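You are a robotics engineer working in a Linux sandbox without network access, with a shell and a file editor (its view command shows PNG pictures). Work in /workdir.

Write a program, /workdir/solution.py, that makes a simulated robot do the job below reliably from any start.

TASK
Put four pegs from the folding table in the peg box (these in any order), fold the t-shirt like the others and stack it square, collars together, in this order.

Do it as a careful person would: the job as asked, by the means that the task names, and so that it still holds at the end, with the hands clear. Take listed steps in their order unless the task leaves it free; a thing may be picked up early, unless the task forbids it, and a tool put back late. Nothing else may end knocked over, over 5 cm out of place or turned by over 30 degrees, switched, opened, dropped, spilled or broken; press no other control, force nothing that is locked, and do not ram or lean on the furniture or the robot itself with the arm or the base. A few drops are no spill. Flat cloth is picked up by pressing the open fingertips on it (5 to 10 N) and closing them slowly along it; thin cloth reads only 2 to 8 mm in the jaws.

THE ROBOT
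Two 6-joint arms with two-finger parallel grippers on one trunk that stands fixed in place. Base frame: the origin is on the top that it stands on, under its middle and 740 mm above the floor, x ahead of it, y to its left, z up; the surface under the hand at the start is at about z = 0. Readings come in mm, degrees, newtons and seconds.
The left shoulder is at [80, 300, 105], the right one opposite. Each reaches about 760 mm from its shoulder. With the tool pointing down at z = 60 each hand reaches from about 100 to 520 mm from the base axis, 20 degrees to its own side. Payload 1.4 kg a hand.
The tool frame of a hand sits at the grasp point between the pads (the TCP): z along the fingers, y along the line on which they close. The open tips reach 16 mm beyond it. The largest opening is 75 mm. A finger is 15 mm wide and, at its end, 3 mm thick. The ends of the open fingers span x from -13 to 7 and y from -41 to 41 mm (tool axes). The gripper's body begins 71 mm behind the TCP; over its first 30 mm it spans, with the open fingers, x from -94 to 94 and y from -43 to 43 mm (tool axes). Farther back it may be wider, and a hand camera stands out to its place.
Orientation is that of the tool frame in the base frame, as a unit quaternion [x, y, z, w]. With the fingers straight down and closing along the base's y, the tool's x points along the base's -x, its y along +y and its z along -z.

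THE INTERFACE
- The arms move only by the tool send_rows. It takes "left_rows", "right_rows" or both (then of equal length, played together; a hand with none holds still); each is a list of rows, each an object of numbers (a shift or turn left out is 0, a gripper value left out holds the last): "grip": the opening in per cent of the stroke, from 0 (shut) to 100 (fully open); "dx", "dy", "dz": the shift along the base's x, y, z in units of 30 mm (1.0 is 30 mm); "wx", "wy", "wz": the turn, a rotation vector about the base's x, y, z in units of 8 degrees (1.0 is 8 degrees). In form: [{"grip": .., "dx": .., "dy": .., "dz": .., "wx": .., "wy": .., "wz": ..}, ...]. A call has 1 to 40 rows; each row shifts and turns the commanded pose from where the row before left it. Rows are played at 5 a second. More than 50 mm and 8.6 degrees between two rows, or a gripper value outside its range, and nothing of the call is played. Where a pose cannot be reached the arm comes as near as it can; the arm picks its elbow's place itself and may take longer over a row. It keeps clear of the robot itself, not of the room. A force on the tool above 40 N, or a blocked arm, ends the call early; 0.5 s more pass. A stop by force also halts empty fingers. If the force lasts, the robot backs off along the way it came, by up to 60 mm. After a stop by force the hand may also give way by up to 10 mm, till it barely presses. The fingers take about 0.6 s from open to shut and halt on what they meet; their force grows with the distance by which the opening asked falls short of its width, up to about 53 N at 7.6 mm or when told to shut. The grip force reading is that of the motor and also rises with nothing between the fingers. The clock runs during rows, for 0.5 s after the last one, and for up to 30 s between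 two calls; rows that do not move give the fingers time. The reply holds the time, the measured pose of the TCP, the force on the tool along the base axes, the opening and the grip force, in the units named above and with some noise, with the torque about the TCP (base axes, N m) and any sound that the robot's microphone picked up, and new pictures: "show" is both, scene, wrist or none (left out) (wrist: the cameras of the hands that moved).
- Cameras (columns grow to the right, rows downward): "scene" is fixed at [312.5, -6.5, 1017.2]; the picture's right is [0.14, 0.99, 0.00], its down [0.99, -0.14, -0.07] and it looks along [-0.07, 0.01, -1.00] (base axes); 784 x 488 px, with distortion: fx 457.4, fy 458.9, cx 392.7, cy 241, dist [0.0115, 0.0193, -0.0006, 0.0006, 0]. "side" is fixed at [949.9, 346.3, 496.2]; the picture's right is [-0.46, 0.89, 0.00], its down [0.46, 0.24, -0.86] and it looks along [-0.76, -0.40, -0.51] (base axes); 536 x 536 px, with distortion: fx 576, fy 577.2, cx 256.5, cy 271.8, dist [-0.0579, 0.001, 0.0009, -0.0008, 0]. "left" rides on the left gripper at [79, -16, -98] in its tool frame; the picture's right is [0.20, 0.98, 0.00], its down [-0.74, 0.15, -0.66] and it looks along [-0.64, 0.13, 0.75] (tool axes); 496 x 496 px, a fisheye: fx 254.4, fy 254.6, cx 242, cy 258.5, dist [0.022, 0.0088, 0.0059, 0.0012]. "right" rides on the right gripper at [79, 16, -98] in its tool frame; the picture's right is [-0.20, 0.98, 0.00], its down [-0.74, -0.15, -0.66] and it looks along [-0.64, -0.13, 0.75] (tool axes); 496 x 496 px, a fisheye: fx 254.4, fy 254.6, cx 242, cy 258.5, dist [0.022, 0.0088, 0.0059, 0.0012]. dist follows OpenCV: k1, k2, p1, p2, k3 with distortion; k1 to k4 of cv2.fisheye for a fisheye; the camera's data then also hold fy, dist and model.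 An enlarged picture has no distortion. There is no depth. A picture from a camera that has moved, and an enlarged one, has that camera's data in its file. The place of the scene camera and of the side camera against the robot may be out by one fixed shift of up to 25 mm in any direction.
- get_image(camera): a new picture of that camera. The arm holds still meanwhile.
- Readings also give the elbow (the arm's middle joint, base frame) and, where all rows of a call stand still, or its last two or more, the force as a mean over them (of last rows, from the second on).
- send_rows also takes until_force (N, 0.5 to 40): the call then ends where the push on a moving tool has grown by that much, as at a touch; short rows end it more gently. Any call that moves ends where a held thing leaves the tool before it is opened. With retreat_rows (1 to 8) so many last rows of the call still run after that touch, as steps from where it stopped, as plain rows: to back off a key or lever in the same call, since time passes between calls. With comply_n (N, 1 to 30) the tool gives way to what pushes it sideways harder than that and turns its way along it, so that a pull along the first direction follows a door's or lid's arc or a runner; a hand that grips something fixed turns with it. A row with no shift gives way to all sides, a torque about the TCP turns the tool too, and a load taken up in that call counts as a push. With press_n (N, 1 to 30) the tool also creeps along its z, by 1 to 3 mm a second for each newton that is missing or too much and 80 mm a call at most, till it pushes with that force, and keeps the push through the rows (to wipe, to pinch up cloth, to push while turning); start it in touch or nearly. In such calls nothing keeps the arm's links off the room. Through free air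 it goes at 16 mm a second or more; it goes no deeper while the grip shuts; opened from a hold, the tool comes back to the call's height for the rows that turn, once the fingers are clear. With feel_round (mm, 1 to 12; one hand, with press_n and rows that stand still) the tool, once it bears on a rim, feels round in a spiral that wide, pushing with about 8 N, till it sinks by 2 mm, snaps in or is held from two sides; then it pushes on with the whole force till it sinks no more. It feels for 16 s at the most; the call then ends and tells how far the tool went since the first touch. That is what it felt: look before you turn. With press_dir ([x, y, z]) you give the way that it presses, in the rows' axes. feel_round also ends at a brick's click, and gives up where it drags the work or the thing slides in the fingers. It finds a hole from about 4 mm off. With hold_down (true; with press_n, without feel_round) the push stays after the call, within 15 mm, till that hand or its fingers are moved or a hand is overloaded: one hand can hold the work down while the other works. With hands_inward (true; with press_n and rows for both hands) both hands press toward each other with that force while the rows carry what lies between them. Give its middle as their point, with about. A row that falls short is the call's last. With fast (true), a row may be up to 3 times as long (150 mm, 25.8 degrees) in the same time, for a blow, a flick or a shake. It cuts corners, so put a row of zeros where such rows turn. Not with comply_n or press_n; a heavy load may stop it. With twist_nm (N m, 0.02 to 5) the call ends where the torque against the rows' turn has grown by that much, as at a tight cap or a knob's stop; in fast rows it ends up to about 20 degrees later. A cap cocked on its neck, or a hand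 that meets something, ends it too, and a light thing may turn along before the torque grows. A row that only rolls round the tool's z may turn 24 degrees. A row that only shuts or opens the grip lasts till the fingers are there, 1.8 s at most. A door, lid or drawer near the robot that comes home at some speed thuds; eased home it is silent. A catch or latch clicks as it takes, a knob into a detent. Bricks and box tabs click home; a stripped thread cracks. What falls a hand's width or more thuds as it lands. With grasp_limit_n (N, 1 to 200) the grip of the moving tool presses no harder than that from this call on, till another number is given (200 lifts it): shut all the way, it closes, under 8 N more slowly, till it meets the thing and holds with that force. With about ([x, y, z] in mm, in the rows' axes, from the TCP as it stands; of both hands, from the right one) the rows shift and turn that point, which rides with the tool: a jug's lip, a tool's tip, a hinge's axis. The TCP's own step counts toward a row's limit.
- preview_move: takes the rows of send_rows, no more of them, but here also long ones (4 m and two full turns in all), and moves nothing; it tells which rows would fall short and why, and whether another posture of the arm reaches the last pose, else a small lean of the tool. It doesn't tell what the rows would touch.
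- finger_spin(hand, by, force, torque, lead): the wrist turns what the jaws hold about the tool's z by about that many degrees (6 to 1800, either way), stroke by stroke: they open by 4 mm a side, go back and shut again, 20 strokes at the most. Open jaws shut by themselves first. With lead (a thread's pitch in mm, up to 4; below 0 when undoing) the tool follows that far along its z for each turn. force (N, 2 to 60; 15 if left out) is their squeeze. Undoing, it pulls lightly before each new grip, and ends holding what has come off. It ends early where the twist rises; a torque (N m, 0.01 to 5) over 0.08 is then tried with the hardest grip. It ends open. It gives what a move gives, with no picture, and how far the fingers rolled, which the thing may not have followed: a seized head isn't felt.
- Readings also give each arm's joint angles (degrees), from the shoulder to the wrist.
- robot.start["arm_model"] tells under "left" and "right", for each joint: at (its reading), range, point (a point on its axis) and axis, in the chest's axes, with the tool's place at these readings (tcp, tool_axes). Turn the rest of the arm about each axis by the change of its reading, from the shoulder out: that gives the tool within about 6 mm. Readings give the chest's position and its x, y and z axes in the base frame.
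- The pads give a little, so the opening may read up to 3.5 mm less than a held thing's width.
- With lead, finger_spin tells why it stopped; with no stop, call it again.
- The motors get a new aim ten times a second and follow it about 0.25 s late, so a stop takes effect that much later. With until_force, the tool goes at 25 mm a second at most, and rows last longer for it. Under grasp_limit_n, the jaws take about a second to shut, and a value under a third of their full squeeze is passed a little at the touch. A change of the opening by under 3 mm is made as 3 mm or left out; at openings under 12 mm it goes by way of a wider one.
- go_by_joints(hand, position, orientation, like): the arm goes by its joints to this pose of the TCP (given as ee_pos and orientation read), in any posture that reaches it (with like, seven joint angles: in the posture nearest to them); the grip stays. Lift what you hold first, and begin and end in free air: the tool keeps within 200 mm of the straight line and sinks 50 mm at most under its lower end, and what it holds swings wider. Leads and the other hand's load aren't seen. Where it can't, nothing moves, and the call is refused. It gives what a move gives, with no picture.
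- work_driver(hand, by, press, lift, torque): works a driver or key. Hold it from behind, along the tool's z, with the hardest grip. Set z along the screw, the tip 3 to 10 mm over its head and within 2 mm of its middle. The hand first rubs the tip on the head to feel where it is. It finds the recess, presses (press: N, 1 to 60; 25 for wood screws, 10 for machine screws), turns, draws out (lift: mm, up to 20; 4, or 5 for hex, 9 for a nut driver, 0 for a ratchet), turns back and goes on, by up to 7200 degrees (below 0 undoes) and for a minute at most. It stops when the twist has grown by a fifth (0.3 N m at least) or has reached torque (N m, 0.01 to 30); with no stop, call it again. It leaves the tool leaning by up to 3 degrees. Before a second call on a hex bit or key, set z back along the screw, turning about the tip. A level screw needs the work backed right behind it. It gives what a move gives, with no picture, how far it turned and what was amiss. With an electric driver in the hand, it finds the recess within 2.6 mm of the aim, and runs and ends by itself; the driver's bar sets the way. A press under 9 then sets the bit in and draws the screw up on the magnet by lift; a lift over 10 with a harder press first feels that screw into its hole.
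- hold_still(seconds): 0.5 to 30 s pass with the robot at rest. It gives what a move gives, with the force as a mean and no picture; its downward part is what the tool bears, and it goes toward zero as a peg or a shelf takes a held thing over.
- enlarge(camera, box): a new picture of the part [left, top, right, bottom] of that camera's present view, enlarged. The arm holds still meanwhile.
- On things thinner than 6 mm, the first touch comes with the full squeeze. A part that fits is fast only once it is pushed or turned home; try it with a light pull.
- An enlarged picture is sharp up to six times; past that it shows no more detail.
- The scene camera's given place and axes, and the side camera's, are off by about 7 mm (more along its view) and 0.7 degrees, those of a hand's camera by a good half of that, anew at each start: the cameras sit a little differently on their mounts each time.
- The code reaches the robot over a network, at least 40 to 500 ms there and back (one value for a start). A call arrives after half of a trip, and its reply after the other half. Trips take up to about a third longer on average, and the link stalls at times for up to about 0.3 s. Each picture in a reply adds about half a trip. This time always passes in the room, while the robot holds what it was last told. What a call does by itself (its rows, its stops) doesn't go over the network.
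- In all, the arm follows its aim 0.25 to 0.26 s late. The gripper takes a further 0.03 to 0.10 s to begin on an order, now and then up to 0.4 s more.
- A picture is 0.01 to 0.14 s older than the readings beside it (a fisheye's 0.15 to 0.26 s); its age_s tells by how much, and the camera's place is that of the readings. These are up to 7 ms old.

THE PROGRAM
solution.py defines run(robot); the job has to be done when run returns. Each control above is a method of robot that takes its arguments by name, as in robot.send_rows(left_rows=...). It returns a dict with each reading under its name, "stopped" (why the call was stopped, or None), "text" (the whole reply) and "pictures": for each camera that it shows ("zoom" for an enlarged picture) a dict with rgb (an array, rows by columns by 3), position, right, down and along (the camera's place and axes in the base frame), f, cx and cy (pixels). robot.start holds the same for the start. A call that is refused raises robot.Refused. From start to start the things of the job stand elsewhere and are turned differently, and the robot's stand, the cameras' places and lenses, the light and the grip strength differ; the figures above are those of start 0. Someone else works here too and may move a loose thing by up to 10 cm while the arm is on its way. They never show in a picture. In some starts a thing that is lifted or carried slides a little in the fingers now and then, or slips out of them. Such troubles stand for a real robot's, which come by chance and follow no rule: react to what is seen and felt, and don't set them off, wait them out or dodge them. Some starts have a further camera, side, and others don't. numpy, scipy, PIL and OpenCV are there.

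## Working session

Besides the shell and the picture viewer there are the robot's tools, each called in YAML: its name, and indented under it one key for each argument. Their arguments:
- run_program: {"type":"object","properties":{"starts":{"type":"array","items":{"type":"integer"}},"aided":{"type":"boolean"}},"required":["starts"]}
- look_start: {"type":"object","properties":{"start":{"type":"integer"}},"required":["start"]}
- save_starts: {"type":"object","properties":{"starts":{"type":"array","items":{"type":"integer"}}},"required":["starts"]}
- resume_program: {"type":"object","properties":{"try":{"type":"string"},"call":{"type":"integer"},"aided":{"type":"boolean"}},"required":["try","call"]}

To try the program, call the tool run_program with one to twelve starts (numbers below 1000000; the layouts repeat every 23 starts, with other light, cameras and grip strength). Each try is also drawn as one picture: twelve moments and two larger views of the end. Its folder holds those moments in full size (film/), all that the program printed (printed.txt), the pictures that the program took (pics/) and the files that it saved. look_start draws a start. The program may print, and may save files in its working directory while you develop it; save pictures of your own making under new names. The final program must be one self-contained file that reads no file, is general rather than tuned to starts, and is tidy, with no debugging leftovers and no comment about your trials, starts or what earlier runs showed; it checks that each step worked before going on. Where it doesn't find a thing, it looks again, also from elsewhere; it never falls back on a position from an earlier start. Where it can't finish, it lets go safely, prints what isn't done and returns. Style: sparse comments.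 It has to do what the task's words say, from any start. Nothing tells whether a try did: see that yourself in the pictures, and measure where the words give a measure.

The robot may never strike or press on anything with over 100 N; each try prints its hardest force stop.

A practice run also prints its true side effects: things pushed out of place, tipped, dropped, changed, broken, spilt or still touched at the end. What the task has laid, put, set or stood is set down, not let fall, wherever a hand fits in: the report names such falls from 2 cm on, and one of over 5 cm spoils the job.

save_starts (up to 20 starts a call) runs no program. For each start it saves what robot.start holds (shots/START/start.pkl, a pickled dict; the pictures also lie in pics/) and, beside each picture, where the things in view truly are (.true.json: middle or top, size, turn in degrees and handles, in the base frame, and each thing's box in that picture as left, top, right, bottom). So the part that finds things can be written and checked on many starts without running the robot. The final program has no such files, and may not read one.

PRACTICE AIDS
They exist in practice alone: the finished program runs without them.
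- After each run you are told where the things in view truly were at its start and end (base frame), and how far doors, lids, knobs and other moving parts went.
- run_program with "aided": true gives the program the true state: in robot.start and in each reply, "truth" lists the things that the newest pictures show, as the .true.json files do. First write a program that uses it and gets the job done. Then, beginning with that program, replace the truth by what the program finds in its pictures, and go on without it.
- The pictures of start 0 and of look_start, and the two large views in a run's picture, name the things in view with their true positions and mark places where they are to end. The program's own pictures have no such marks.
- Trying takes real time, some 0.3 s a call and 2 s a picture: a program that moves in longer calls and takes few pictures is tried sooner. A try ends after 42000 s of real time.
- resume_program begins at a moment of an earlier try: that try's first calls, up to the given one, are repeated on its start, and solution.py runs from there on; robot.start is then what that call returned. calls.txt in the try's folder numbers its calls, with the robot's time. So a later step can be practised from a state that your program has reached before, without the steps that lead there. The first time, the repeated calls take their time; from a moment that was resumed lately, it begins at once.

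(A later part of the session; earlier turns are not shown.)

```bash
cd /workdir; cat src/a_kin.py src/b_rig.py
```

```text
"""Puts the pegs in their box, then spreads, folds and stacks the t-shirt."""
import contextlib
import functools
import itertools
import math

import cv2
import numpy as np
from scipy import interpolate, ndimage, optimize
from scipy.spatial.transform import Rotation as Rot

HANDS = ('left', 'right')
SIDE = {'left': 1.0, 'right': -1.0}
OTHER = {'left': 'right', 'right': 'left'}
UP = np.array([0.0, 0.0, 1.0])
MISREADINGS = (ArithmeticError, LookupError, TypeError, ValueError, cv2.error)


class Failed(Exception):
    """A step that could not be completed."""


def unit(v):
    v = np.asarray(v, float)
    return v / max(np.linalg.norm(v), 1e-9)


def dist(a, b):
    return float(np.linalg.norm(np.asarray(a, float) - np.asarray(b, float)))


def at(p, z):
    return np.array([p[0], p[1], z], float)


def heading(v):
    return math.degrees(math.atan2(v[1], v[0]))


def way(deg):
    return np.array([math.cos(math.radians(deg)), math.sin(math.radians(deg))])


def wrap(deg, period=360.0):
    return (deg + period / 2) % period - period / 2


def rot_z(deg):
    c, s = way(deg)
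    return np.array([[c, -s, 0], [s, c, 0], [0, 0, 1]])


def rot_y(deg):
    c, s = way(deg)
    return np.array([[c, 0, s], [0, 1, 0], [-s, 0, c]])


def rot_x(deg):
    c, s = way(deg)
    return np.array([[1, 0, 0], [0, c, -s], [0, s, c]])


def rotation(vector):
    return cv2.Rodrigues(np.radians(np.asarray(vector, float)))[0]


def turn_between(A, B):
    return Rot.from_matrix(B @ A.T).as_rotvec(degrees=True)


def waypoint(p, z, yaw=0.0, lean=(0.0, 0.0)):
    """[x, y, z, yaw, lean x, lean y]: the jaws close across the yaw, the fingers point along the lean."""
    return np.array([p[0], p[1], z, yaw, lean[0], lean[1]], float)


def raised(w, z):
    return waypoint(w, z, w[3], w[4:])


def moved(w, start, goal):
    """A waypoint that rides along from one pose (centre, heading) to another."""
    spin = rot_z(goal[1] - start[1])[:2, :2]
    return waypoint(goal[0] + spin @ (w[:2] - start[0]), w[2], w[3] + goal[1] - start[1], spin @ w[4:])


def attitude(w):
    toward = heading(w[4:])
    return rot_z(toward) @ rot_y(180 - math.hypot(w[4], w[5])) @ rot_z(toward - w[3])


def tip_drop(w, opening):
    """How far the lowest point of the fingertips lies under the TCP."""
    down = -attitude(w)[2]
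    return 16 * down[2] + 6 * abs(down[0]) + (opening / 2 + 2) * abs(down[1])


def fingertips(w, opening):
    return w[:3] + np.array([(0, opening / 2 + 2, 16), (0, -opening / 2 - 2, 16)]) @ attitude(w).T


class Arm:
    """Kinematics of one arm, with the measured errors of its joints, its camera mount and its place."""
    UPPER, FORE, WRIST, BEND = 264.1, 252.2, 74.1, 13.76
    TOOL = np.array([44.0, 0.0, 166.2])
    LOW = np.array([-148.0, -88, 30, -88, 2, -118])
    HIGH = np.array([173.0, 118, 175, 88, 178, 118])
    GRIPPER = np.array([(-44, 0, -130), *itertools.product((-72, -44, -16), (-22, 22), [-88]), (0, 0, -45), (0, 0, -15),
                        (0, 0, 8), (85, -17, -105), (50, -10, -115)], float)
    FINGERS = np.array([(x, y, z) for z, back, half in ((-20, -33, 9), (-40, -50, 13), (-60, -80, 17)) for x in (7, back) for y in (-half, half)])
    SHELL = np.vstack([FINGERS, list(itertools.product((-94, -67, -40, -12, 15), (-43, 0, 43), (-71, -101))),
                       (79, -16, -98) + 17 * np.vstack([np.eye(3), -np.eye(3)])])
    RADII = np.array([42] * 4 + [47] * 4 + [40] * 7 + [44] * 2 + [35] + [20] * 6 + [16, 14, 10, 19, 10], float)

    def __init__(self, hand):
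        self.side = SIDE[hand]
        self.base = np.array([60.0, 300.0 * self.side])
        self.errors = np.zeros(18)
        self.fence = np.array([2000.0, 2000.0])

    def joints(self, p, R):
        w = p - R @ self.TOOL - at(self.base, 105.0)
        az = math.atan2(w[1], w[0])
        out = np.array([math.cos(az), math.sin(az), 0.0])
        z = R[:, 2]
        pitch = (math.atan2(z @ out, z[2]) + 1) % (2 * math.pi) - 1
        swing = math.asin(max(-1.0, min(1.0, z[1] * out[0] - z[0] * out[1])))
        r = math.hypot(w[0], w[1]) - 20 - self.WRIST * math.sin(pitch)
        h = w[2] - self.WRIST * math.cos(pitch)
        c = max(-1.0, min(1.0, (r * r + h * h - self.UPPER ** 2 - self.FORE ** 2) / (2 * self.UPPER * self.FORE)))
        elbow = math.acos(c)
        q2 = math.degrees(math.atan2(r, h) - math.atan2(self.FORE * math.sin(elbow), self.UPPER + self.FORE * c))
        q3 = math.degrees(elbow) + self.BEND
        x0 = out * math.cos(pitch) - UP * math.sin(pitch)
        roll = math.atan2(-R[:, 1] @ x0, R[:, 0] @ x0)
        return np.array([-self.side * math.degrees(az), q2, q3, math.degrees(pitch) - q2 - q3,
                         90 + self.side * math.degrees(swing), -self.side * math.degrees(roll)])

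    def links(self, q):
        """Upper arm, forearm and wrist link as (up, out) vectors."""
        return np.array([self.UPPER * way(q[1]), self.FORE * way(q[1] + q[2] - self.BEND), self.WRIST * way(sum(q[1:4]))])

    def pose(self, q):
        up, out = self.links(q).sum(0)
        az = -self.side * q[0]
        R = rot_z(az) @ rot_y(sum(q[1:4])) @ rot_x(self.side * (90 - q[4])) @ rot_z(-self.side * q[5])
        return at(self.base + (20 + out) * way(az), 105 + up) + R @ self.TOOL, R

    def slack(self, q):
        """True less read joint angles: fixed offsets, and sag that grows with the lever."""
        levers = np.cumsum((self.links(q)[:, 1] * (1, 1, 1.8))[::-1])[::-1]
        slack = self.errors[:6].copy()
        slack[1:4] += self.errors[6:9] * (levers - (300, 150, 60)) / 300
        return slack

    def true_pose(self, p, R):
        q = self.joints(p, R)
        nominal, true = self.pose(q), self.pose(q + self.slack(q))
        return p + true[0] - nominal[0] + self.errors[15:], true[1] @ nominal[1].T @ R

    def order(self, w):
        """The pose to command so that the tool truly comes to a waypoint."""
        q = self.joints(w[:3] - self.errors[15:], attitude(w))
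        return self.pose(q - self.slack(q - self.slack(q)))

    def margin(self, w):
        q = self.joints(w[:3] - self.errors[15:], attitude(w))
        if q[2] < self.BEND + 1:
            return -99.0
        q = q - self.slack(q)
        return min((q - self.LOW).min(), (self.HIGH - q).min())

    def spheres(self, w):
        """Centres of the balls of RADII that stand for the arm at a waypoint."""
        p, R = self.order(w)
        q = self.joints(p, R)
        elbow, wrist, head = np.cumsum(self.links(q), 0)
        knee, motor = elbow + 60 * way(q[1] + q[2] - 90), way(sum(q[1:4]) - 90)
        up, out = np.array([*np.linspace((0, 0), elbow, 6)[1:5], elbow, elbow, knee, knee, *np.linspace(knee, wrist, 7)[1:],
                            head, head + 30 * motor, head + 58 * motor]).T
        aside = np.r_[[0] * 4, [-22, 22] * 2, [0] * 9]
        arm = np.c_[self.base + np.c_[20 + out, aside] @ rot_z(self.side * q[0])[:2, :2], 105 + up]
        return np.vstack([arm, p + self.GRIPPER * (1, self.side, 1) @ R.T])

    def shell(self, w):
        """Points on the gripper's body and camera."""
        return w[:3] + self.SHELL * (1, self.side, 1) @ attitude(w).T

    def sweep(self, path):
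        """The arm's spheres at the waypoints of a path and between them."""
        path = np.atleast_2d(path)
        halves = np.repeat(path, 2, 0)
        return np.array([self.spheres(self.within(w)) for w in (halves[1:] + halves[:-1]) / 2])

    def off_fence(self, points):
        """The distance from the corner, beyond the table's left end, in which the chair stands."""
        return np.linalg.norm(np.maximum(self.fence - points[..., :2], 0), axis=-1)

    def chair_room(self, spheres):
        return (np.hypot(self.off_fence(spheres), np.maximum(spheres[..., 2] - 350, 0)) - self.RADII).min()

    def room(self, spheres):
        """How far the arm stays off the trunk, its own foot and the chair."""
        def off(place, top):
            return np.hypot(np.linalg.norm(spheres[..., :2] - place, axis=-1), np.maximum(spheres[..., 2] - top, 0)) - self.RADII

        return min(off(0, 900).min() - 20, off(0, 60).min() - 56, off(self.base, 120)[..., -len(self.GRIPPER):].min() - 75,
                   self.chair_room(spheres))

    def radial(self, p):
        return heading(p[:2] - self.base)

    def span(self, p):
        return dist(p[:2], self.base)

    def fitted(self, w, room=3.0):
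        """The waypoint, leaned outward as far as the arm needs; None if out of reach."""
        out = np.r_[0, 0, 0, 0, unit(w[:2] - self.base)]
        for extra in range(0, 130, 3):
            if self.margin(w + extra * out) > room:
                return w + extra * out
        return None

    def within(self, w, room=3.0):
        """The nearest waypoint that the arm can take."""
        w = np.array(w, float)
        for _ in range(25):
            fit = self.fitted(w, room)
            if fit is not None:
                return fit
            w[:3] += 15 * unit(at(self.base + 380 * unit(w[:2] - self.base), 200) - w[:3])
            w[3] += np.clip(self.radial(w) - w[3], -4, 4)
        return w

    def yaws(self, p, closing):
        """The yaws within the wrist's range with which the jaws close along a heading."""
        az = self.radial(p)
        roll = wrap(closing + 90 - az, 180)
        return [az + r for r in (roll, roll - math.copysign(180, roll)) if abs(r) < 112]

    def describe(self, p, R):
        lean = math.degrees(math.acos(max(-1.0, min(1.0, -R[2, 2])))) * unit(R[:2, 2])
        flat = attitude(waypoint(p, 0, 0, lean)).T @ R
        az = self.radial(p)
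        return waypoint(p, p[2], az + wrap(-heading(flat[:, 0]) - az), lean)

    def route(self, start, end, height, drawn_in=False):
        """Up, round the arm's own base and over to above the end; always drawn in where it passes the chair."""
        start, end = raised(start, max(start[2], height)), raised(end, max(end[2], height))
        for shares, widest in ((np.linspace(0, 1, 5), 9999), ((0, 0, 0.5, 1, 1), 270))[drawn_in:]:
            path = [start + t * (end - start) for t in shares]
            for w, t in zip(path[1:4], shares[1:]):
                span = min(self.span(start) + t * (self.span(end) - self.span(start)), widest)
                w[:2] = self.base + span * way(self.radial(start) + t * (self.radial(end) - self.radial(start)))
            gaps = self.off_fence(np.array(path))
            if gaps.min() > 260 or self.chair_room(self.sweep(path[1:4])) > min(30, self.chair_room(self.sweep(path)[[0, -1]])):
                break
        return path


def gaps_between(one, other):
    """The distance between both arms at each moment for which their spheres are given."""
    return (np.linalg.norm(one[..., None, :] - other[..., None, :, :], axis=-1) - Arm.RADII - Arm.RADII[:, None]).min((-1, -2))


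class Rig:
    """Plays paths of true waypoints as rows and keeps track of the commanded poses."""

    def __init__(self, robot):
        self.robot = robot
        self.last = robot.start
        self.arms = {hand: Arm(hand) for hand in HANDS}
        self.aim, self.sent = {}, {}
        self.scene_error = np.zeros(6)
        self.homes = {hand: self.reading(hand) for hand in HANDS}
        for hand in HANDS:
            self.sync(hand)

    def call(self, name, **args):
        reply = getattr(self.robot, name)(**args)
        if 'left_ee_pos' in reply:
            self.last = reply
        return reply

    def reading(self, hand):
        return np.array(self.last[hand + '_ee_pos'], float), Rot.from_quat(self.last[hand + '_orientation']).as_matrix()

    def pos(self, hand):
        return self.arms[hand].true_pose(*self.reading(hand))[0]

    def width(self, hand):
        return float(self.last[hand + '_width'])

    def sync(self, hand, pose=None):
        self.sent[hand] = pose or self.reading(hand)
        self.aim[hand] = self.arms[hand].describe(*self.arms[hand].true_pose(*self.sent[hand]))

    def here(self, hand, z=None, shift=(0.0, 0.0)):
        w = self.aim[hand]
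        return waypoint(w[:2] + shift, w[2] if z is None else z, w[3], w[4:])

    def track(self, paths, speeds):
        """Cuts paths with equally many waypoints into rows; also tells the row at which each leg begins."""
        knots = {h: [self.aim[h]] + [self.arms[h].within(w) for w in np.atleast_2d(p)] for h, p in paths.items()}
        track = {h: [k[0]] for h, k in knots.items()}
        lead, begins = next(iter(paths)), []
        for i, speed in enumerate(np.broadcast_to(speeds, len(knots[lead]) - 1)):
            begins.append(len(track[lead]) - 1)
            limit = (135.0, 23.0) if speed > 230 else (47.0, 8.0)
            count = max(self.steps(k[i], k[i + 1], speed / 5, min(limit[1], max(8.0, speed / 22))) for k in knots.values())
            for j in range(1, count + 1):
                goal = {h: self.arms[h].within(k[i] + (k[i + 1] - k[i]) * j / count, 1.5) for h, k in knots.items()}
                parts = max(self.steps(track[h][-1], goal[h], *limit) for h in knots)
                for h in knots:
                    track[h] += list(np.linspace(track[h][-1], goal[h], parts + 1)[1:])
        return {h: t[1:] for h, t in track.items()}, begins

    @staticmethod
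    def steps(a, b, length, angle):
        turn = max(np.linalg.norm(turn_between(attitude(a), attitude(b))), abs(b[3] - a[3]))
        return max(1, math.ceil(max(dist(a[:3], b[:3]) / length, turn / angle)))

    def rows(self, hand, poses):
        rows = []
        for (p, R), (q, S) in zip([self.sent[hand]] + poses, poses):
            values = np.r_[(q - p) / 30, turn_between(R, S) / 8]
            rows.append(dict(zip(('dx', 'dy', 'dz', 'wx', 'wy', 'wz'), map(float, values))))
        return rows

    def move(self, paths, speed=230.0, opening=None, rest=0, **options):
        """Follows the paths; speed and opening (mm) may be given per leg. Returns whether all rows ran."""
        track, begins = self.track(paths, speed)
        orders = {row: w for row, w in zip(begins, opening if isinstance(opening, list) else [opening]) if w is not None}
        return self.play({h: t + t[-1:] * rest for h, t in track.items()}, orders, **options)

    def play(self, track, orders, **options):
        poses = {h: [self.arms[h].order(w) for w in t] for h, t in track.items()}
        rows = {h: self.rows(h, p) for h, p in poses.items()}
        for hand, (i, opening) in itertools.product(rows, orders.items()):
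            rows[hand][i]['grip'] = float(np.clip(opening / 0.75, 0, 100))
        sizes = np.array([[math.hypot(r['dx'], r['dy'], r['dz']) * 30 / 49.8, math.hypot(r['wx'], r['wy'], r['wz']) * 8 / 8.55]
                          for hand_rows in rows.values() for r in hand_rows])
        if sizes.max() > 1:
            options['fast'] = True
        for first in range(0, len(sizes) // len(rows), 40):
            reply = self.call('send_rows', **{h + '_rows': r[first:first + 40] for h, r in rows.items()}, **options)
            cut_short = bool(reply.get('stopped')) or 'approached as far' in reply.get('text', '')
            for hand in rows:
                last = min(first + 40, len(rows[hand])) - 1
                self.aim[hand], self.sent[hand] = track[hand][last], poses[hand][last]
                if cut_short:
                    self.sync(hand)
            if cut_short:
                return False
        return True

    def jaws(self, hand, opening, **options):
        return self.move({hand: self.here(hand)}, opening=opening, **options)

    def ways(self, goals, height=150.0, low=85.0):
        """(tight, legs) of plans for going to the goals, the best first: high or low, wide or drawn in, together or in turn."""
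        routes = {hand: [] if hand in goals else [(0, None, self.arms[hand].sweep(self.aim[hand]))] for hand in HANDS}
        for drawn_in, z in itertools.product((False, True), (height, low)):
            for hand, goal in goals.items():
                arm = self.arms[hand]
                path = arm.route(self.aim[hand], goal, z, drawn_in) + [goal]
                swept = arm.sweep([self.aim[hand]] + path)
                routes[hand].append((40 * (z < height) + 30 * drawn_in + 4 * max(0, 6 - arm.room(swept)) ** 2, path, swept))
            found = []
            for both in itertools.product(*routes.values()):
                costs, paths, swept = (dict(zip(HANDS, values)) for values in zip(*both))
                plans = [([{h: paths[h] for h in goals}], gaps_between(*swept.values()))]
                for one, other in itertools.permutations(goals, 2):
                    gaps = np.r_[gaps_between(swept[one], swept[other][0]), gaps_between(swept[one][-1], swept[other])]
                    plans.append(([{one: paths[one]}, {other: paths[other]}], gaps))
                found += [(np.sum(np.maximum(36 - gaps, 0) ** 2) + 40 * len(legs) + sum(costs.values()), gaps.min() < 55, legs)
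                          for legs, gaps in plans]
            found.sort(key=lambda option: option[0])
            if found[0][0] < 100:
                break
        beginnings = {}
        for _, tight, legs in found:
            beginnings.setdefault(tuple(map(id, legs[0].values())), (tight, legs))
        return list(beginnings.values())

    def passable(self, legs):
        """Whether the robot lets the arms take these legs, one after the other, from where they are."""
        track = {hand: [] for leg in legs for hand in leg}
        for leg in legs:
            count = len(next(iter(leg.values())))
            for hand, path in track.items():
                path += list(leg.get(hand, (path[-1:] or [self.aim[hand]]) * count))
        rows = {h + '_rows': self.rows(h, [self.arms[h].order(self.arms[h].within(w)) for w in t]) for h, t in track.items()}
        try:
            return 'fall short' not in self.call('preview_move', **rows)['text']
        except self.robot.Refused:
            return False

    def travel(self, goals, height=150.0, **options):
        """Goes over everything on the table to the goals."""
        for attempt in range(5):
            plans = self.ways(goals, height, 85.0 if attempt < 2 else 65.0)
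            open_ways = (legs for tight, legs in plans[attempt // 3:][:16] if not (tight or attempt) or self.passable(legs))
            if all(self.move(paths, speed=430, **options) for paths in next(open_ways, plans[attempt % len(plans)][1])):
                return True
        return False

    def park(self, hands=HANDS):
        goals = {h: waypoint((112, 590 * SIDE[h]), 200, 80 * SIDE[h]) for h in hands}
        goals = {h: w for h, w in goals.items() if dist(self.aim[h][:3], w[:3]) > 25}
        if goals:
            self.travel(goals, rest=1)
        for hand in goals:
            if dist(self.reading(hand)[0], self.sent[hand][0]) > 5:
                self.sync(hand)

    def put_down(self):
        """Lowers whatever a hand still holds, and lets go of it."""
        for hand in HANDS:
            self.sync(hand)
            if 0.4 < self.width(hand) < 20:
                self.move({hand: self.here(hand, 18)}, speed=100, until_force=12)
                self.move({hand: [self.here(hand), self.here(hand, 120)]}, speed=100, opening=[30, None])

    def can_follow(self, paths):
        """Whether the arms, coming from where they are, take these waypoints without meeting the robot or the chair."""
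        if any(self.arms[h].chair_room(self.arms[h].sweep(path)) < 0 for h, path in paths.items()):
            return False
        return self.passable(self.ways({h: path[0] for h, path in paths.items()})[0][1] + [paths])

    def scene_view(self, region=None):
        """A picture of the scene camera, enlarged to a region's corners where those are given."""
        picture = self.robot.start['pictures']['scene']
        if region is not None:
            pixels = View(picture).moved(self.scene_error).pixels(np.c_[region, np.zeros(len(region))])
            size = np.array(picture['rgb'].shape[1::-1]) - 1
            box = np.r_[np.clip(pixels.min(0), 0, size - 80), np.clip(pixels.max(0), 80, size)]
            picture = self.call('enlarge', camera='scene', box=[int(v) for v in box])['pictures']['zoom']
        else:
            picture = self.call('get_image', camera='scene')['pictures']['scene']
        return View(picture).moved(self.scene_error)

    def wrist_view(self, hand):
        picture = self.call('get_image', camera=hand)['pictures'][hand]
        view = View(picture)
        view.hide_gripper(*self.reading(hand), self.width(hand))
        return view.on_arm(self.arms[hand], *self.reading(hand))

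    def peek(self, point, radius, hands=HANDS):
        """A wrist picture of a round patch of the table, from as straight above as an arm can manage."""
        ring = np.array([at(point + radius * way(a), 20) for a in range(0, 360, 30)])
        options = []
        for hand in hands:
            arm, picture = self.arms[hand], self.robot.start['pictures'][hand]
            p, R = self.homes[hand]
            lens = View(picture)
            lens.hide_gripper(p, R, 0)
            az = arm.radial(point)
            for back, z, roll in itertools.product(range(-120, 281, 50), (160, 230, 300), (0, 45, -45, 90, -90)):
                w = arm.fitted(waypoint(point - back * way(az), z, az + roll))
                if w is None or arm.span(point) - back < 210 or dist(w[:2], (0, 0)) < 200:
                    continue
                if arm.off_fence(w) < 260 and arm.chair_room(arm.sweep(w)) < 20:
                    continue
                turn = attitude(w) @ R.T
                view = View(picture, w[:3] + turn @ (lens.place - p), turn @ lens.axes)
                u, v = np.clip(view.pixels(ring), 0, len(lens.clear) - 1).astype(int).T
                missed = np.mean((lens.clear[v, u] == 0) | (np.minimum(u, v) < 8) | (np.maximum(u, v) > len(lens.clear) - 9))
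                options.append((np.sum((ring - view.place) ** 2, 1).max() / view.place[2] ** 1.5 * (1 + 12 * missed), hand, w))
        if not options:
            return None
        _, hand, w = min(options, key=lambda option: option[0])
        self.park([OTHER[hand]])
        self.travel({hand: w}, opening=0, rest=1)
        return self.wrist_view(hand)
```

```bash
cd /workdir; cat src/f_shirt.py src/g_cloth.py
```

```text
HALF_SHIRT = np.array([(0, 155), (272, 160), (260, 203), (345, 243), (392, 160), (432, 55), (420, 30), (416, 0)], float)
SHIRT = np.vstack([HALF_SHIRT, HALF_SHIRT[-2::-1] * (1, -1)])
SHIRT_LENGTH = 432.0


class Frame:
    """Coordinates along a heading (s) and to the left of it (u)."""

    def __init__(self, origin, head):
        self.origin, self.head = np.array(origin, float), head
        self.axes = np.array([way(head), way(head + 90)])

    def __call__(self, *su):
        return self.origin + np.squeeze(su) @ self.axes

    def of(self, points):
        return (points - self.origin) @ self.axes.T


def cloth_in(view, table, z=4.0):
    """Where a view shows the shirt, where its white print, and where anything at all."""
    rgb, seen = view.plan(z)
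    r, g, b = cv2.split(rgb)
    blue = grown(grown(seen & table & (b > 1.2 * r) & (b > 1.05 * g), -2), 2)
    within = ndimage.binary_fill_holes(grown(grown(blue, 20), -20))
    white = grown(grown(seen & within & ~blue & (r < 1.5 * b) & (g > 1.1 * np.median(g[blue] if blue.any() else g)), -2), 2)
    return blue | white, white, seen


def shirt_mask(view, table, z=4.0):
    return ndimage.binary_fill_holes(largest(cloth_in(view, table, z)[0]))


def outline(mask, tolerance=0.0):
    contour = max(cv2.findContours(mask.astype(np.uint8), cv2.RETR_EXTERNAL, cv2.CHAIN_APPROX_NONE)[0], key=len)
    return place_of((cv2.approxPolyDP(contour, tolerance / CELL, True) if tolerance else contour)[:, 0, ::-1])


def depth_in(mask):
    """Distance from the mask's edge, negative outside."""
    inner, outer = (cv2.distanceTransform(m.astype(np.uint8), cv2.DIST_L2, 5) for m in (mask, ~mask))
    return CELL * np.clip(np.where(mask, inner - 0.5, 0.5 - outer), -999, 999)


def along(corners, step=10.0):
    return np.vstack([np.linspace(a, b, max(2, int(dist(a, b) / step))) for a, b in zip(corners, corners[1:])])


def inward(mask, point):
    points = GRID[mask]
    return unit(points[np.linalg.norm(points - point, axis=1) < 45].mean(0) - point)


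def loose_end(mask):
    """The tip of the lobe that sticks out most from a heap, and by how much it does."""
    rim = outline(largest(grown(grown(mask, -12), 12)))
    beyond = -sample(depth_in(grown(grown(mask, -30), 30)), rim)
    return rim[beyond.argmax()], beyond.max()


def farthest(mask, point):
    rim = outline(mask)
    return rim[np.argmax(np.linalg.norm(rim - point, axis=1))]


def find_hem(mask, head, tolerance):
    """Frame in the middle of the hem, expected to head one way, and the hem's corners; None if no hem shows."""
    depth, found = depth_in(mask), []
    for left, right in itertools.permutations(outline(mask, 6), 2):
        half = dist(left, right) / 2
        hem = Frame((left + right) / 2, heading(left - right) - 90)
        if 120 < half < 170 and sample(depth, hem([(70, 0)] * 2))[0] > 40:
            misfit = sample(depth, hem(along([(110, half), (0, half), (0, -half), (110, -half)])))
            found.append((np.sqrt(np.mean(misfit ** 2)) + 0.12 * abs(half - 153) + 4 * (abs(wrap(hem.head - head)) > 40), hem, left, right))
    best = min(found, key=lambda option: option[0], default=None)
    note('hem', best and (best[0], best[1].origin, best[1].head, dist(*best[2:])))  # dev
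    return best[1:] if best and best[0] < tolerance else None


def register(mask, frame, pattern):
    """The frame moved so that a pattern, given in it, fits the outline."""
    depth = depth_in(mask) - CELL / 2
    fit = optimize.least_squares(lambda x: sample(depth, Frame(frame.origin + x[:2] - 100, frame.head + (x[2] - 100) / 3)(pattern)),
                                 np.full(3, 100.0), diff_step=0.01, loss='soft_l1', f_scale=3).x - 100
    return Frame(frame.origin + fit[:2], frame.head + fit[2] / 3)


def body_pattern():
    """The sides and the neck of the spread shirt."""
    pattern = along(np.vstack([SHIRT[-1:], SHIRT]))
    s, u = pattern.T
    return pattern[(s > 60) & ((s < 250) | (np.abs(u) < 120))]


def flaws(mask, hem):
    """How far the outline misses that of the spread shirt: at the body, at the sleeves and at the hem."""
    half = along(np.array([(45, 0), (45, 155), (250, 160), (385, 135), (432, 55), (416, 0)], float))
    depth, (s, u) = depth_in(mask), hem.of(outline(mask)).T
    body = max(-sample(depth, hem(np.vstack([half, half * (1, -1)]))).min(), -s.min(), s.max() - SHIRT_LENGTH)
    return np.array([body, -sample(depth, hem([(315, 190), (315, -190)])).min(), np.percentile(s[np.abs(u) < 130], 30)])


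def edges(mask, frame, stations):
    """The left and the right edge across a frame at stations along it."""
    s, u = frame.of(GRID[mask]).T
    cuts = [u[np.abs(s - station) < 6] for station in stations]
    return np.array([(cut.max(), cut.min()) if len(cut) else (0, 0) for cut in cuts]).T


class Packet:
    """The rectangle that a folded shirt's outline follows, heading for the fold, and how far anything sticks out of it."""

    def __init__(self, mask, head):
        centre, yaw, _, _ = measure_packet(mask)
        frame = Frame(centre, head + wrap(yaw - head, 90))
        for _ in range(2):
            s, u = frame.of(outline(mask)).T
            fold = (s > s.max() - 35) & (np.abs(u) < 60)
            sides = [(side * u > 0) & (s > s.min() + 45) & (s < s.max() - 20) for side in (1, -1)]
            slants = [-np.polyfit(u[fold], s[fold], 1)[0]] + [np.polyfit(s[side], u[side], 1)[0] for side in sides]
            low = np.array([np.percentile(s[(s < 0) & (np.abs(u) < 70)], 15), np.percentile(u[sides[1]], 35)])
            high = np.array([np.median(s[fold]), np.percentile(u[sides[0]], 65)])
            frame = Frame(frame((low + high) / 2), frame.head + math.degrees(np.mean(slants)))
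        self.frame, self.size = frame, high - low + CELL
        self.bulge = (np.abs(frame.of(outline(mask))) - self.size / 2).max()
        self.fill = (mask & filled(rectangle(frame.origin, frame.head, *self.size))).sum() * CELL ** 2 / self.size.prod()
        note('packet', frame, self.size, self.bulge, self.fill, np.degrees(slants))  # dev


JAW = 35.0
SPREAD_WIDE = np.array([(320, 160), (90, 160), (50, 250), (0, 250), (0, -250), (50, -250), (90, -160), (320, -160), (320, 160)], float)
TURNS = (0, 20, -20, 40, -40, 65, -65, 90)


class Spoilt(Exception):
    """A move with the cloth went wrong; the shirt has to be looked at anew."""


class Missed(Spoilt):
    """The cloth was not taken hold of, and lies as it did."""


def closing_way(w, toward):
    """The level direction in which the jaws close, on the side of a given direction."""
    line = unit(attitude(w)[:2, 1])
    return line * math.copysign(1, line @ toward)


class Cloth:
    """Seeing, pinching and laying the shirt. The stage tells how it was laid last, and held by which points."""

    def __init__(self, bench):
        self.bench, self.rig = bench, bench.rig
        self.frame = self.laid = self.choose_frame(bench.pile)[1]
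        self.stage, self.held = 'heap', {}
        self.print_shows = False
        self.misses = 0

    def choose_frame(self, pile):
        """(cost, frame) where the spread shirt lies clear of pile, table edge and trunk, and within reach of both hands."""
        bench, arms = self.bench, self.rig.arms
        room = depth_in(bench.table & ~filled(rectangle(*pile)) & (GRID[..., 0] > 85))
        seen = View(self.rig.robot.start['pictures']['scene']).moved(self.rig.scene_error).plan()[1].astype(np.float32)
        shirt, swept = along(SHIRT, 30), along(np.array([(90, 240), (400, 200), (460, 0), (400, -200), (90, -240)], float), 30)

        def cost(frame):
            excess = [2 * (20 - sample(room, frame(shirt)).min()), -sample(room, frame(swept)).min()]
            for hand, arm in arms.items():
                side = SIDE[hand]
                across = frame(40, -140 * side)
                pole = abs(arm.base @ way(heading(across - arm.base) + 90))
                excess += [1.5 * (168 - arm.span(frame(5, 146 * side))), 0.4 * (arm.span(across) - 480), 2 * (120 - pole),
                           0.4 * (arm.span(frame(330, -50 * side)) - 540), 0.7 * (arm.span(frame(470, 140 * side)) - 590)]
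            unseen = 1 - sample(seen, frame(shirt)).mean()
            return np.sum(np.maximum(excess, 0) ** 2) + 3 * abs(frame.head) + 0.3 * dist(frame.origin, (132, 0)) + 600 * unseen

        frames = [Frame((x, y), head) for x in range(108, 190, 8) for y in range(-90, 61, 10) for head in range(-30, 31, 5)]
        best = min(frames, key=cost)
        note('frame', best.origin, best.head, cost(best))  # dev
        return cost(best), best

    def place(self, shape, holds):
        """The frame near the working frame in which a shape lies clear on the table, and the hands have room at their holds."""
        arms, points = self.rig.arms, np.array([point for _, point in holds], float)
        off_pile, off_edge = depth_in(~filled(rectangle(*self.bench.pile))), depth_in(self.bench.table & (GRID[..., 0] > 85))

        def cost(frame):
            spans = np.array([arms[hand].span(frame(point)) for hand, point in holds])
            excess = np.r_[2 * (20 - sample(off_pile, frame(shape)).min()), 3 * (55 - sample(off_pile, frame(points))),
                           15 - sample(off_edge, frame(shape)).min(), 1.6 * (32 - sample(off_edge, frame(points))), 2 * (190 - spans), spans - 580]
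            return np.sum(np.maximum(excess, 0) ** 2) + 3 * abs(frame.head - self.frame.head) + 0.5 * dist(frame.origin, self.frame.origin)

        shifts = itertools.product(range(-45, 140, 15), range(-140, 61, 20), range(-24, 25, 6))
        best = min((Frame(self.frame(s, u), self.frame.head + turn) for s, u, turn in shifts), key=cost)
        note('place', best, cost(best))  # dev
        return best

    def see(self, z=4.0):
        """The shirt's mask on the table, pieced together from as many pictures as it takes."""
        view = self.bench.look(self.frame([(-30, -300), (-30, 300), (500, 300), (500, -300)]))
        cloth, white, known = np.zeros((3, *GRID.shape[:2]), bool)
        spots = [np.array(spot, float) for spot in SEARCH_SPOTS]
        for attempt in range(10):
            if view is not None:
                shown, pale, seen = cloth_in(view, self.bench.table, z)
                seen = grown(seen, -4)
                cloth |= shown & seen & ~known
                white |= pale & seen & ~known
                known |= seen
            mask = ndimage.binary_fill_holes(largest(cloth))
            cut = grown(mask, 6) & ~known & self.bench.table
            if mask.sum() > 3000 and (cut.sum() < 15 or attempt > 4):
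                self.print_shows = (white & mask).sum() > 100
                note('mask', np.packbits(mask))  # dev
                return mask
            if attempt == 0:
                view = self.rig.scene_view()
            else:
                view = self.rig.peek(GRID[largest(cut)].mean(0) if mask.sum() > 500 and cut.any() else spots.pop(0), 130)
        raise Failed('the t-shirt was not found')

    def footprint(self, mask):
        """A heap's mask less the table that it merely hides from the scene camera."""
        centre = GRID[mask].mean(0)
        behind = heading(centre - self.rig.robot.start['pictures']['scene']['position'][:2])
        for turn in (0, 100, -100, 180):
            if loose_end(mask)[1] >= 24:
                break
            view = self.rig.peek(centre + 110 * way(behind + turn), 110)
            if view is not None:
                shown, _, seen = cloth_in(view, self.bench.table)
                carved = largest(mask & (grown(shown, 2) | ~grown(seen, -4)))
                mask = ndimage.binary_fill_holes(carved) if carved.sum() > 0.6 * mask.sum() else mask
        return mask

    def pinches(self, hand, p, closing, strictness=0.3, height=None):
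        """(cost, waypoint) of the ways to pinch at p, closing as nearly as may be along a heading."""
        height = self.bench.ground(p) if height is None else height
        return [(0.6 * cost + strictness * abs(turn), w - np.r_[15 * attitude(w)[:2, 2], 0, 0, 0, 0]) for turn in TURNS
                for cost, w in self.bench.grips(hand, p, closing + turn, JAW, height, (0, 6, -6, 12, -12))]

    def tip_pinches(self, hand, mask, tip):
        into = inward(mask, tip)
        return self.pinches(hand, tip + (18 + 4 * self.misses) * into, heading(into))

    def hem_pinches(self, hand, mask, corner, other, across):
        """Pinches for a corner of the hem, closing across the hem or along it."""
        hem = Frame(corner, heading(other - corner))
        side = np.sign(hem.of(GRID[mask])[:, 1].mean())
        s, u = hem.of(outline(mask)).T * [[1], [side]]
        start = s[(u > 8) & (u < 30)].min(initial=10)
        edge = u[np.abs(s - start - 30) < 10].min(initial=10)
        spot = hem(start + 19 + 3 * across, side * (edge + 9 + 4 * (across + self.misses)))
        return self.pinches(hand, spot, hem.head + 90 * across, 0.8)

    def shortlist(self, hand, options, onward):
        """(cost, path, spheres) of a hand's cheapest pinches that differ and that keep the arm clear."""
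        arm, kept, attitudes = self.rig.arms[hand], [], []
        for cost, w in sorted(options, key=lambda option: option[0]):
            R = attitude(w)
            if len(kept) < 30 and all(np.sum(R * other) < 1 + 2 * math.cos(math.radians(9)) for other in attitudes):
                attitudes.append(R)
                path = [raised(w, w[2] + 55), w] + onward(hand, w)
                spheres = arm.sweep(path + [raised(path[-1], path[-1][2] + 55)])
                tips, (low, high) = fingertips(w, JAW)[:, :2], self.bench.limits
                room = min(arm.room(spheres), (tips - low).min(), (high - tips).min(),
                           self.bench.headroom(hand, w, JAW), self.bench.headroom(hand, path[-1], 26))
                kept += [(cost + 3 * max(0, 8 + 4 * self.misses - room), path, spheres)] if room > -3 else []
        return kept

    def choose(self, options, onward=lambda hand, w: []):
        """The paths, from above the pinch on, of the best pinches that the hands can make together; else None."""
        def cost(both):
            gap = gaps_between(both[0][2], both[1][2]).min() if len(both) > 1 else 99
            return sum(option[0] for option in both) + 0.7 * max(0, 32 - gap) + 3 * max(0, 16 - gap) + 6 * max(0, 4 - gap)

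        lists = [self.shortlist(hand, found, onward) for hand, found in options.items()]
        ranked, refused = [(cost(both), both) for both in itertools.product(*lists)], []
        for _ in range(min(14, len(ranked))):
            _, both = min(ranked, key=lambda r: r[0] + 12 * sum(option is other for option in r[1] for other in refused))
            ranked = [r for r in ranked if r[1] is not both]
            paths = {hand: option[1] for hand, option in zip(options, both)}
            note('try', cost(both), [option[0] for option in both])  # dev
            if self.rig.can_follow({h: [p[0], raised(p[1], p[1][2] - 14), *p[1:], raised(p[-1], p[-1][2] + 30)] for h, p in paths.items()}):
                return paths
            refused += both
        return None

    def press_and_close(self, grips, creep, effort):
        rig, jaw = self.rig, JAW + 6 * effort
        depths = {h: np.interp(rig.arms[h].span(w), (180, 400, 600), (6, 11, 17)) * (1 + 0.3 * effort) for h, w in grips.items()}
        if not rig.move({h: [raised(w, w[2] + 24), raised(w, w[2] - depths[h])] for h, w in grips.items()}, [150, 62], opening=jaw):
            return False
        lacking = {h: np.clip(depths[h] - 1 - (rig.pos(h)[2] - rig.aim[h][2]), 0, 8) for h in grips}
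        note('lacking', effort, lacking, {h: rig.pos(h) - w[:3] for h, w in grips.items()})  # dev
        rows = {h: [rig.here(h, rig.aim[h][2] - lacking[h] + wiggle, share * creep[h] if creep else (0, 0))
                    for share, wiggle in ((0, -1.2), (0.3, 0), (0.55, -1.2), (0.8, 0), (1, -1.2))] for h in grips}
        return rig.play(rows, {1: 0.77 * jaw, 2: 0.55 * jaw, 3: 12, 4: 0})

    def pinch(self, paths, creep=None):
        """Presses the open fingertips on the cloth and closes them slowly, shifting by creep meanwhile; an empty hand tries harder."""
        rig = self.rig
        note('pinch', {hand: path[1] for hand, path in paths.items()})  # dev
        rig.park([hand for hand in HANDS if hand not in paths])
        if not rig.travel({hand: path[0] for hand, path in paths.items()}, opening=JAW):
            self.miss('the arms did not get to the cloth')
        for effort in range(3):
            empty = {hand: path[1] for hand, path in paths.items() if not (effort and self.holding([hand]))}
            if not self.press_and_close(empty, creep, effort):
                break
            if self.holding(paths):
                self.stage, self.misses = 'heap', 0
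                return
        self.let_go(paths)
        self.miss('a pinch came up empty')

    def miss(self, why):
        self.misses = min(self.misses + 1, 3)
        raise Missed(why)

    def holding(self, hands):
        return all(0.4 < self.rig.width(hand) < 20 for hand in hands)

    def let_go(self, hands, shifts=None, speed=20):
        rig, shifts = self.rig, shifts or dict.fromkeys(hands, (0, 0))
        rig.move({h: [rig.here(h, rig.aim[h][2] + rise, shifts[h]) for rise in (0, 20, 55)] for h in hands},
                 speed=[speed, 60, 200], opening=[26, None, None])

    def carry(self, paths, speed=230.0, **options):
        """Moves the held cloth; after a slip or a stop one hand lays it out."""
        if self.rig.move(paths, speed, **options) and self.holding(paths):
            return
        note('carry failed', self.rig.last['text'][:200])  # dev
        held = [hand for hand in paths if self.holding([hand])]
        for hand in paths:
            if hand not in held[:1]:
                self.let_go([hand])
                self.rig.park([hand])
        if held:
            self.set_down(held[0])
        raise Spoilt('the cloth slipped or the arm was stopped')

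    def set_down(self, hand):
        self.draw_out(hand, hand, 'rough')

    def over(self, hand, p, z, yaw=None):
        az = self.rig.arms[hand].radial(p)
        return waypoint(p, z, az if yaw is None else az + np.clip(yaw - az, -95, 95))

    def draw_out(self, hand, side, stage):
        """Lifts the shirt clear and lays it out long, with the held point toward a side."""
        rig = self.rig
        start, end = np.array([(55, -190), (345, 235)] if hand == side else [(345, -220), (95, 210)]) * (1, SIDE[side])
        line = rectangle((start + end) / 2, heading(end - start), 320, 130)
        start, end = self.place(along(line[[0, 1, 2, 3, 0]], 40), [(hand, end), (side, end), (OTHER[side], start)])([start, end])
        here = rig.aim[hand]
        rig.move({hand: [raised(here, max(here[2], 130)), self.over(hand, (here[:2] * 3 + start) / 4, max(here[2], 400)),
                         self.over(hand, start, 560)]}, 320)
        if self.holding([hand]):
            rig.move({hand: [self.over(hand, start, 520), self.over(hand, end + 0.06 * (start - end), 50), self.over(hand, end, 24)]},
                     [230, 230, 110])
        if self.holding([hand]):
            self.stage, self.held = stage, {side: end}
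        self.let_go([hand])

    def lay_line(self, mask, tip, side, stage='line'):
        options = {hand: self.tip_pinches(hand, mask, tip) for hand in HANDS}
        for hand in sorted(HANDS, key=lambda h: min((cost for cost, _ in options[h]), default=999)):
            paths = self.choose({hand: options[hand]})
            if paths:
                self.pinch(paths)
                return self.draw_out(hand, side, stage)
        self.stage = 'heap'
        raise Spoilt('the tip is out of reach')

    def lay_pair(self, mask, tips, stage):
        """Hangs the shirt taut from two tips and lays it toward the trunk."""
        rig, frame = self.rig, self.frame
        drop, step, widest, near = (410, 12, 300, 25) if stage == 'hem' else (345, 24, 480, 0)
        across = stage == 'hem' and self.stage != 'hem'
        if stage != 'hem':
            frame = self.place(along(SPREAD_WIDE, 40), [(h, (s, u * SIDE[h])) for h in HANDS for s, u in ((0, 235), (295, 135))])
        turn = wrap(frame.head + 90 - heading(tips['left'] - tips['right']))

        def holding_out(hand, w, gap, s, z):
            return self.over(hand, frame(s, SIDE[hand] * gap / 2), z, w[3] + turn)

        options = {hand: self.hem_pinches(hand, mask, tips[hand], tips[OTHER[hand]], across) if stage == 'hem'
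                   else self.tip_pinches(hand, mask, tips[hand]) for hand in HANDS}
        paths = self.choose(options, lambda hand, w: [raised(w, 120), holding_out(hand, w, widest - 10, 290, drop + 60),
                                                      holding_out(hand, w, widest - 10, near + 25, 70)]) or self.choose(options)
        if paths is None:
            side = min(HANDS, key=lambda hand: np.abs(self.frame.of(tips[hand]) - (200, 0)).max())
            return self.lay_line(mask, tips[side], side)
        middle = GRID[mask].mean(0)
        self.pinch(paths, {h: (JAW / 2 - 2) * closing_way(p[1], middle - p[1][:2]) for h, p in paths.items()} if across else None)
        grips = dict(rig.aim)
        gap, sweep = dist(grips['left'][:2], grips['right'][:2]) - 10, 20 * across

        def both(s, z):
            return {h: holding_out(h, grips[h], gap, s, z) for h in HANDS}

        def fits(s, z):
            spheres = {h: rig.arms[h].sweep(w) for h, w in both(s, z).items()}
            return gaps_between(*spheres.values()).min() > 8 and all(
                rig.arms[h].fitted(w) is not None and rig.arms[h].room(spheres[h]) > 4 for h, w in both(s, z).items())

        self.carry({h: [rig.here(h, 120), both(290, drop + 60)[h]] for h in HANDS}, 300)
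        slack = gap - dist(rig.pos('left'), rig.pos('right'))
        while gap + step < widest:
            gap += step
            self.carry(both(290, drop + 60))
            lag = gap - dist(rig.pos('left'), rig.pos('right')) - slack
            note('stretch', gap, lag, slack)  # dev
            if lag > 7:
                gap -= lag
                break
        near = next((s for s in range(near, 120, 5) if fits(s, 22) and fits(s - sweep, 22)), near + 40)
        far = next((s for s in range(near + drop + 90, 200, -5) if fits(s, drop + 25)), 200)
        note('lay', gap, near, far)  # dev
        stations = (far, drop + 25), (near + 45, 50), (near, 22)
        self.carry({h: [both(*station)[h] for station in stations] for h in HANDS}, [260, 230, 110])
        self.let_go(HANDS, {h: (-sweep, 0 if across else 14 * SIDE[h]) @ frame.axes for h in HANDS}, 34 + sweep / 2)
        self.stage, self.held, self.laid = stage, {h: w[:2] for h, w in both(near, 0).items()}, frame

    def held_tip(self, mask, side, away):
        """The tip of the outline by which the shirt was held on a side."""
        rim = outline(mask)
        offsets = np.linalg.norm(rim - self.held[side], axis=1)
        close = rim[offsets < offsets.min() + 35]
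        return close[np.argmax(np.linalg.norm(close - away, axis=1))]

    def open_further(self, mask):
        """One step from a heap by way of a line, the diagonal and the sleeves to a shirt laid by its hem."""
        if self.stage == 'heap':
            mask = self.footprint(mask)
            tip, lobe = loose_end(mask)
            note('lobe', tip, lobe)  # dev
            return self.lay_line(mask, tip, 'right', 'line' if lobe >= 17 else 'rough')
        if self.stage in ('rough', 'line'):
            side, = self.held
            tip = farthest(mask, self.held[side])
            if self.stage == 'rough':
                return self.lay_line(mask, tip, OTHER[side])
            return self.lay_pair(mask, {side: self.held_tip(mask, side, tip), OTHER[side]: tip}, 'diagonal')
        hem = find_hem(mask, self.laid.head + 180, 9 if self.stage == 'sleeves' else 5)
        if hem:
            lead = (hem[1] - hem[2]) @ self.frame.axes[1]
            swap = self.print_shows if abs(lead) < 130 else lead < 0
            return self.lay_pair(mask, dict(zip(HANDS, hem[:0:-1] if swap else hem[1:])), 'hem')
        rim = outline(mask)
        tip = rim[np.argmax(self.laid.of(rim)[:, 0])]
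        side = max(HANDS, key=lambda hand: dist(self.held[hand], tip))
        if self.stage == 'sleeves':
            return self.lay_line(mask, tip, OTHER[side])
        if self.print_shows:
            return self.lay_line(mask, tip, side)
        return self.lay_pair(mask, {side: self.held_tip(mask, side, tip), OTHER[side]: tip}, 'sleeves')

    def spread(self):
        """Opens the shirt out on its front, with the collar away from the trunk. Returns its mask and hem frame."""
        repeats = 0
        for _ in range(24):
            mask = self.see()
            note('stage', self.stage, self.print_shows)  # dev
            try:
                if self.stage != 'hem':
                    self.open_further(mask)
                    continue
                if not self.print_shows:
                    fit = register(mask, self.frame, body_pattern())
                    note('open', flaws(mask, fit), fit.origin, fit.head)  # dev
                    limits = np.array([18, 12, 16]) + repeats * np.array([3, 15, 12])
                    if (flaws(mask, fit) < limits).all() and dist(fit.origin, self.frame.origin) < 60 and abs(fit.head - self.frame.head) < 25:
                        return mask, fit
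                    repeats += 1
                    hem = find_hem(mask, self.frame.head, 12.5)
                    if hem and abs(wrap(hem[0].head - self.frame.head)) < 30 and repeats % 3:
                        self.lay_pair(mask, dict(zip(HANDS, hem[1:])), 'hem')
                        continue
                corner = self.held_tip(mask, 'left' if self.print_shows else 'right', self.frame(200, 0))
                self.lay_line(mask, corner, 'right')
            except Spoilt as trouble:
                note('spoilt', trouble)  # dev
        raise Failed('the t-shirt could not be spread out')
```

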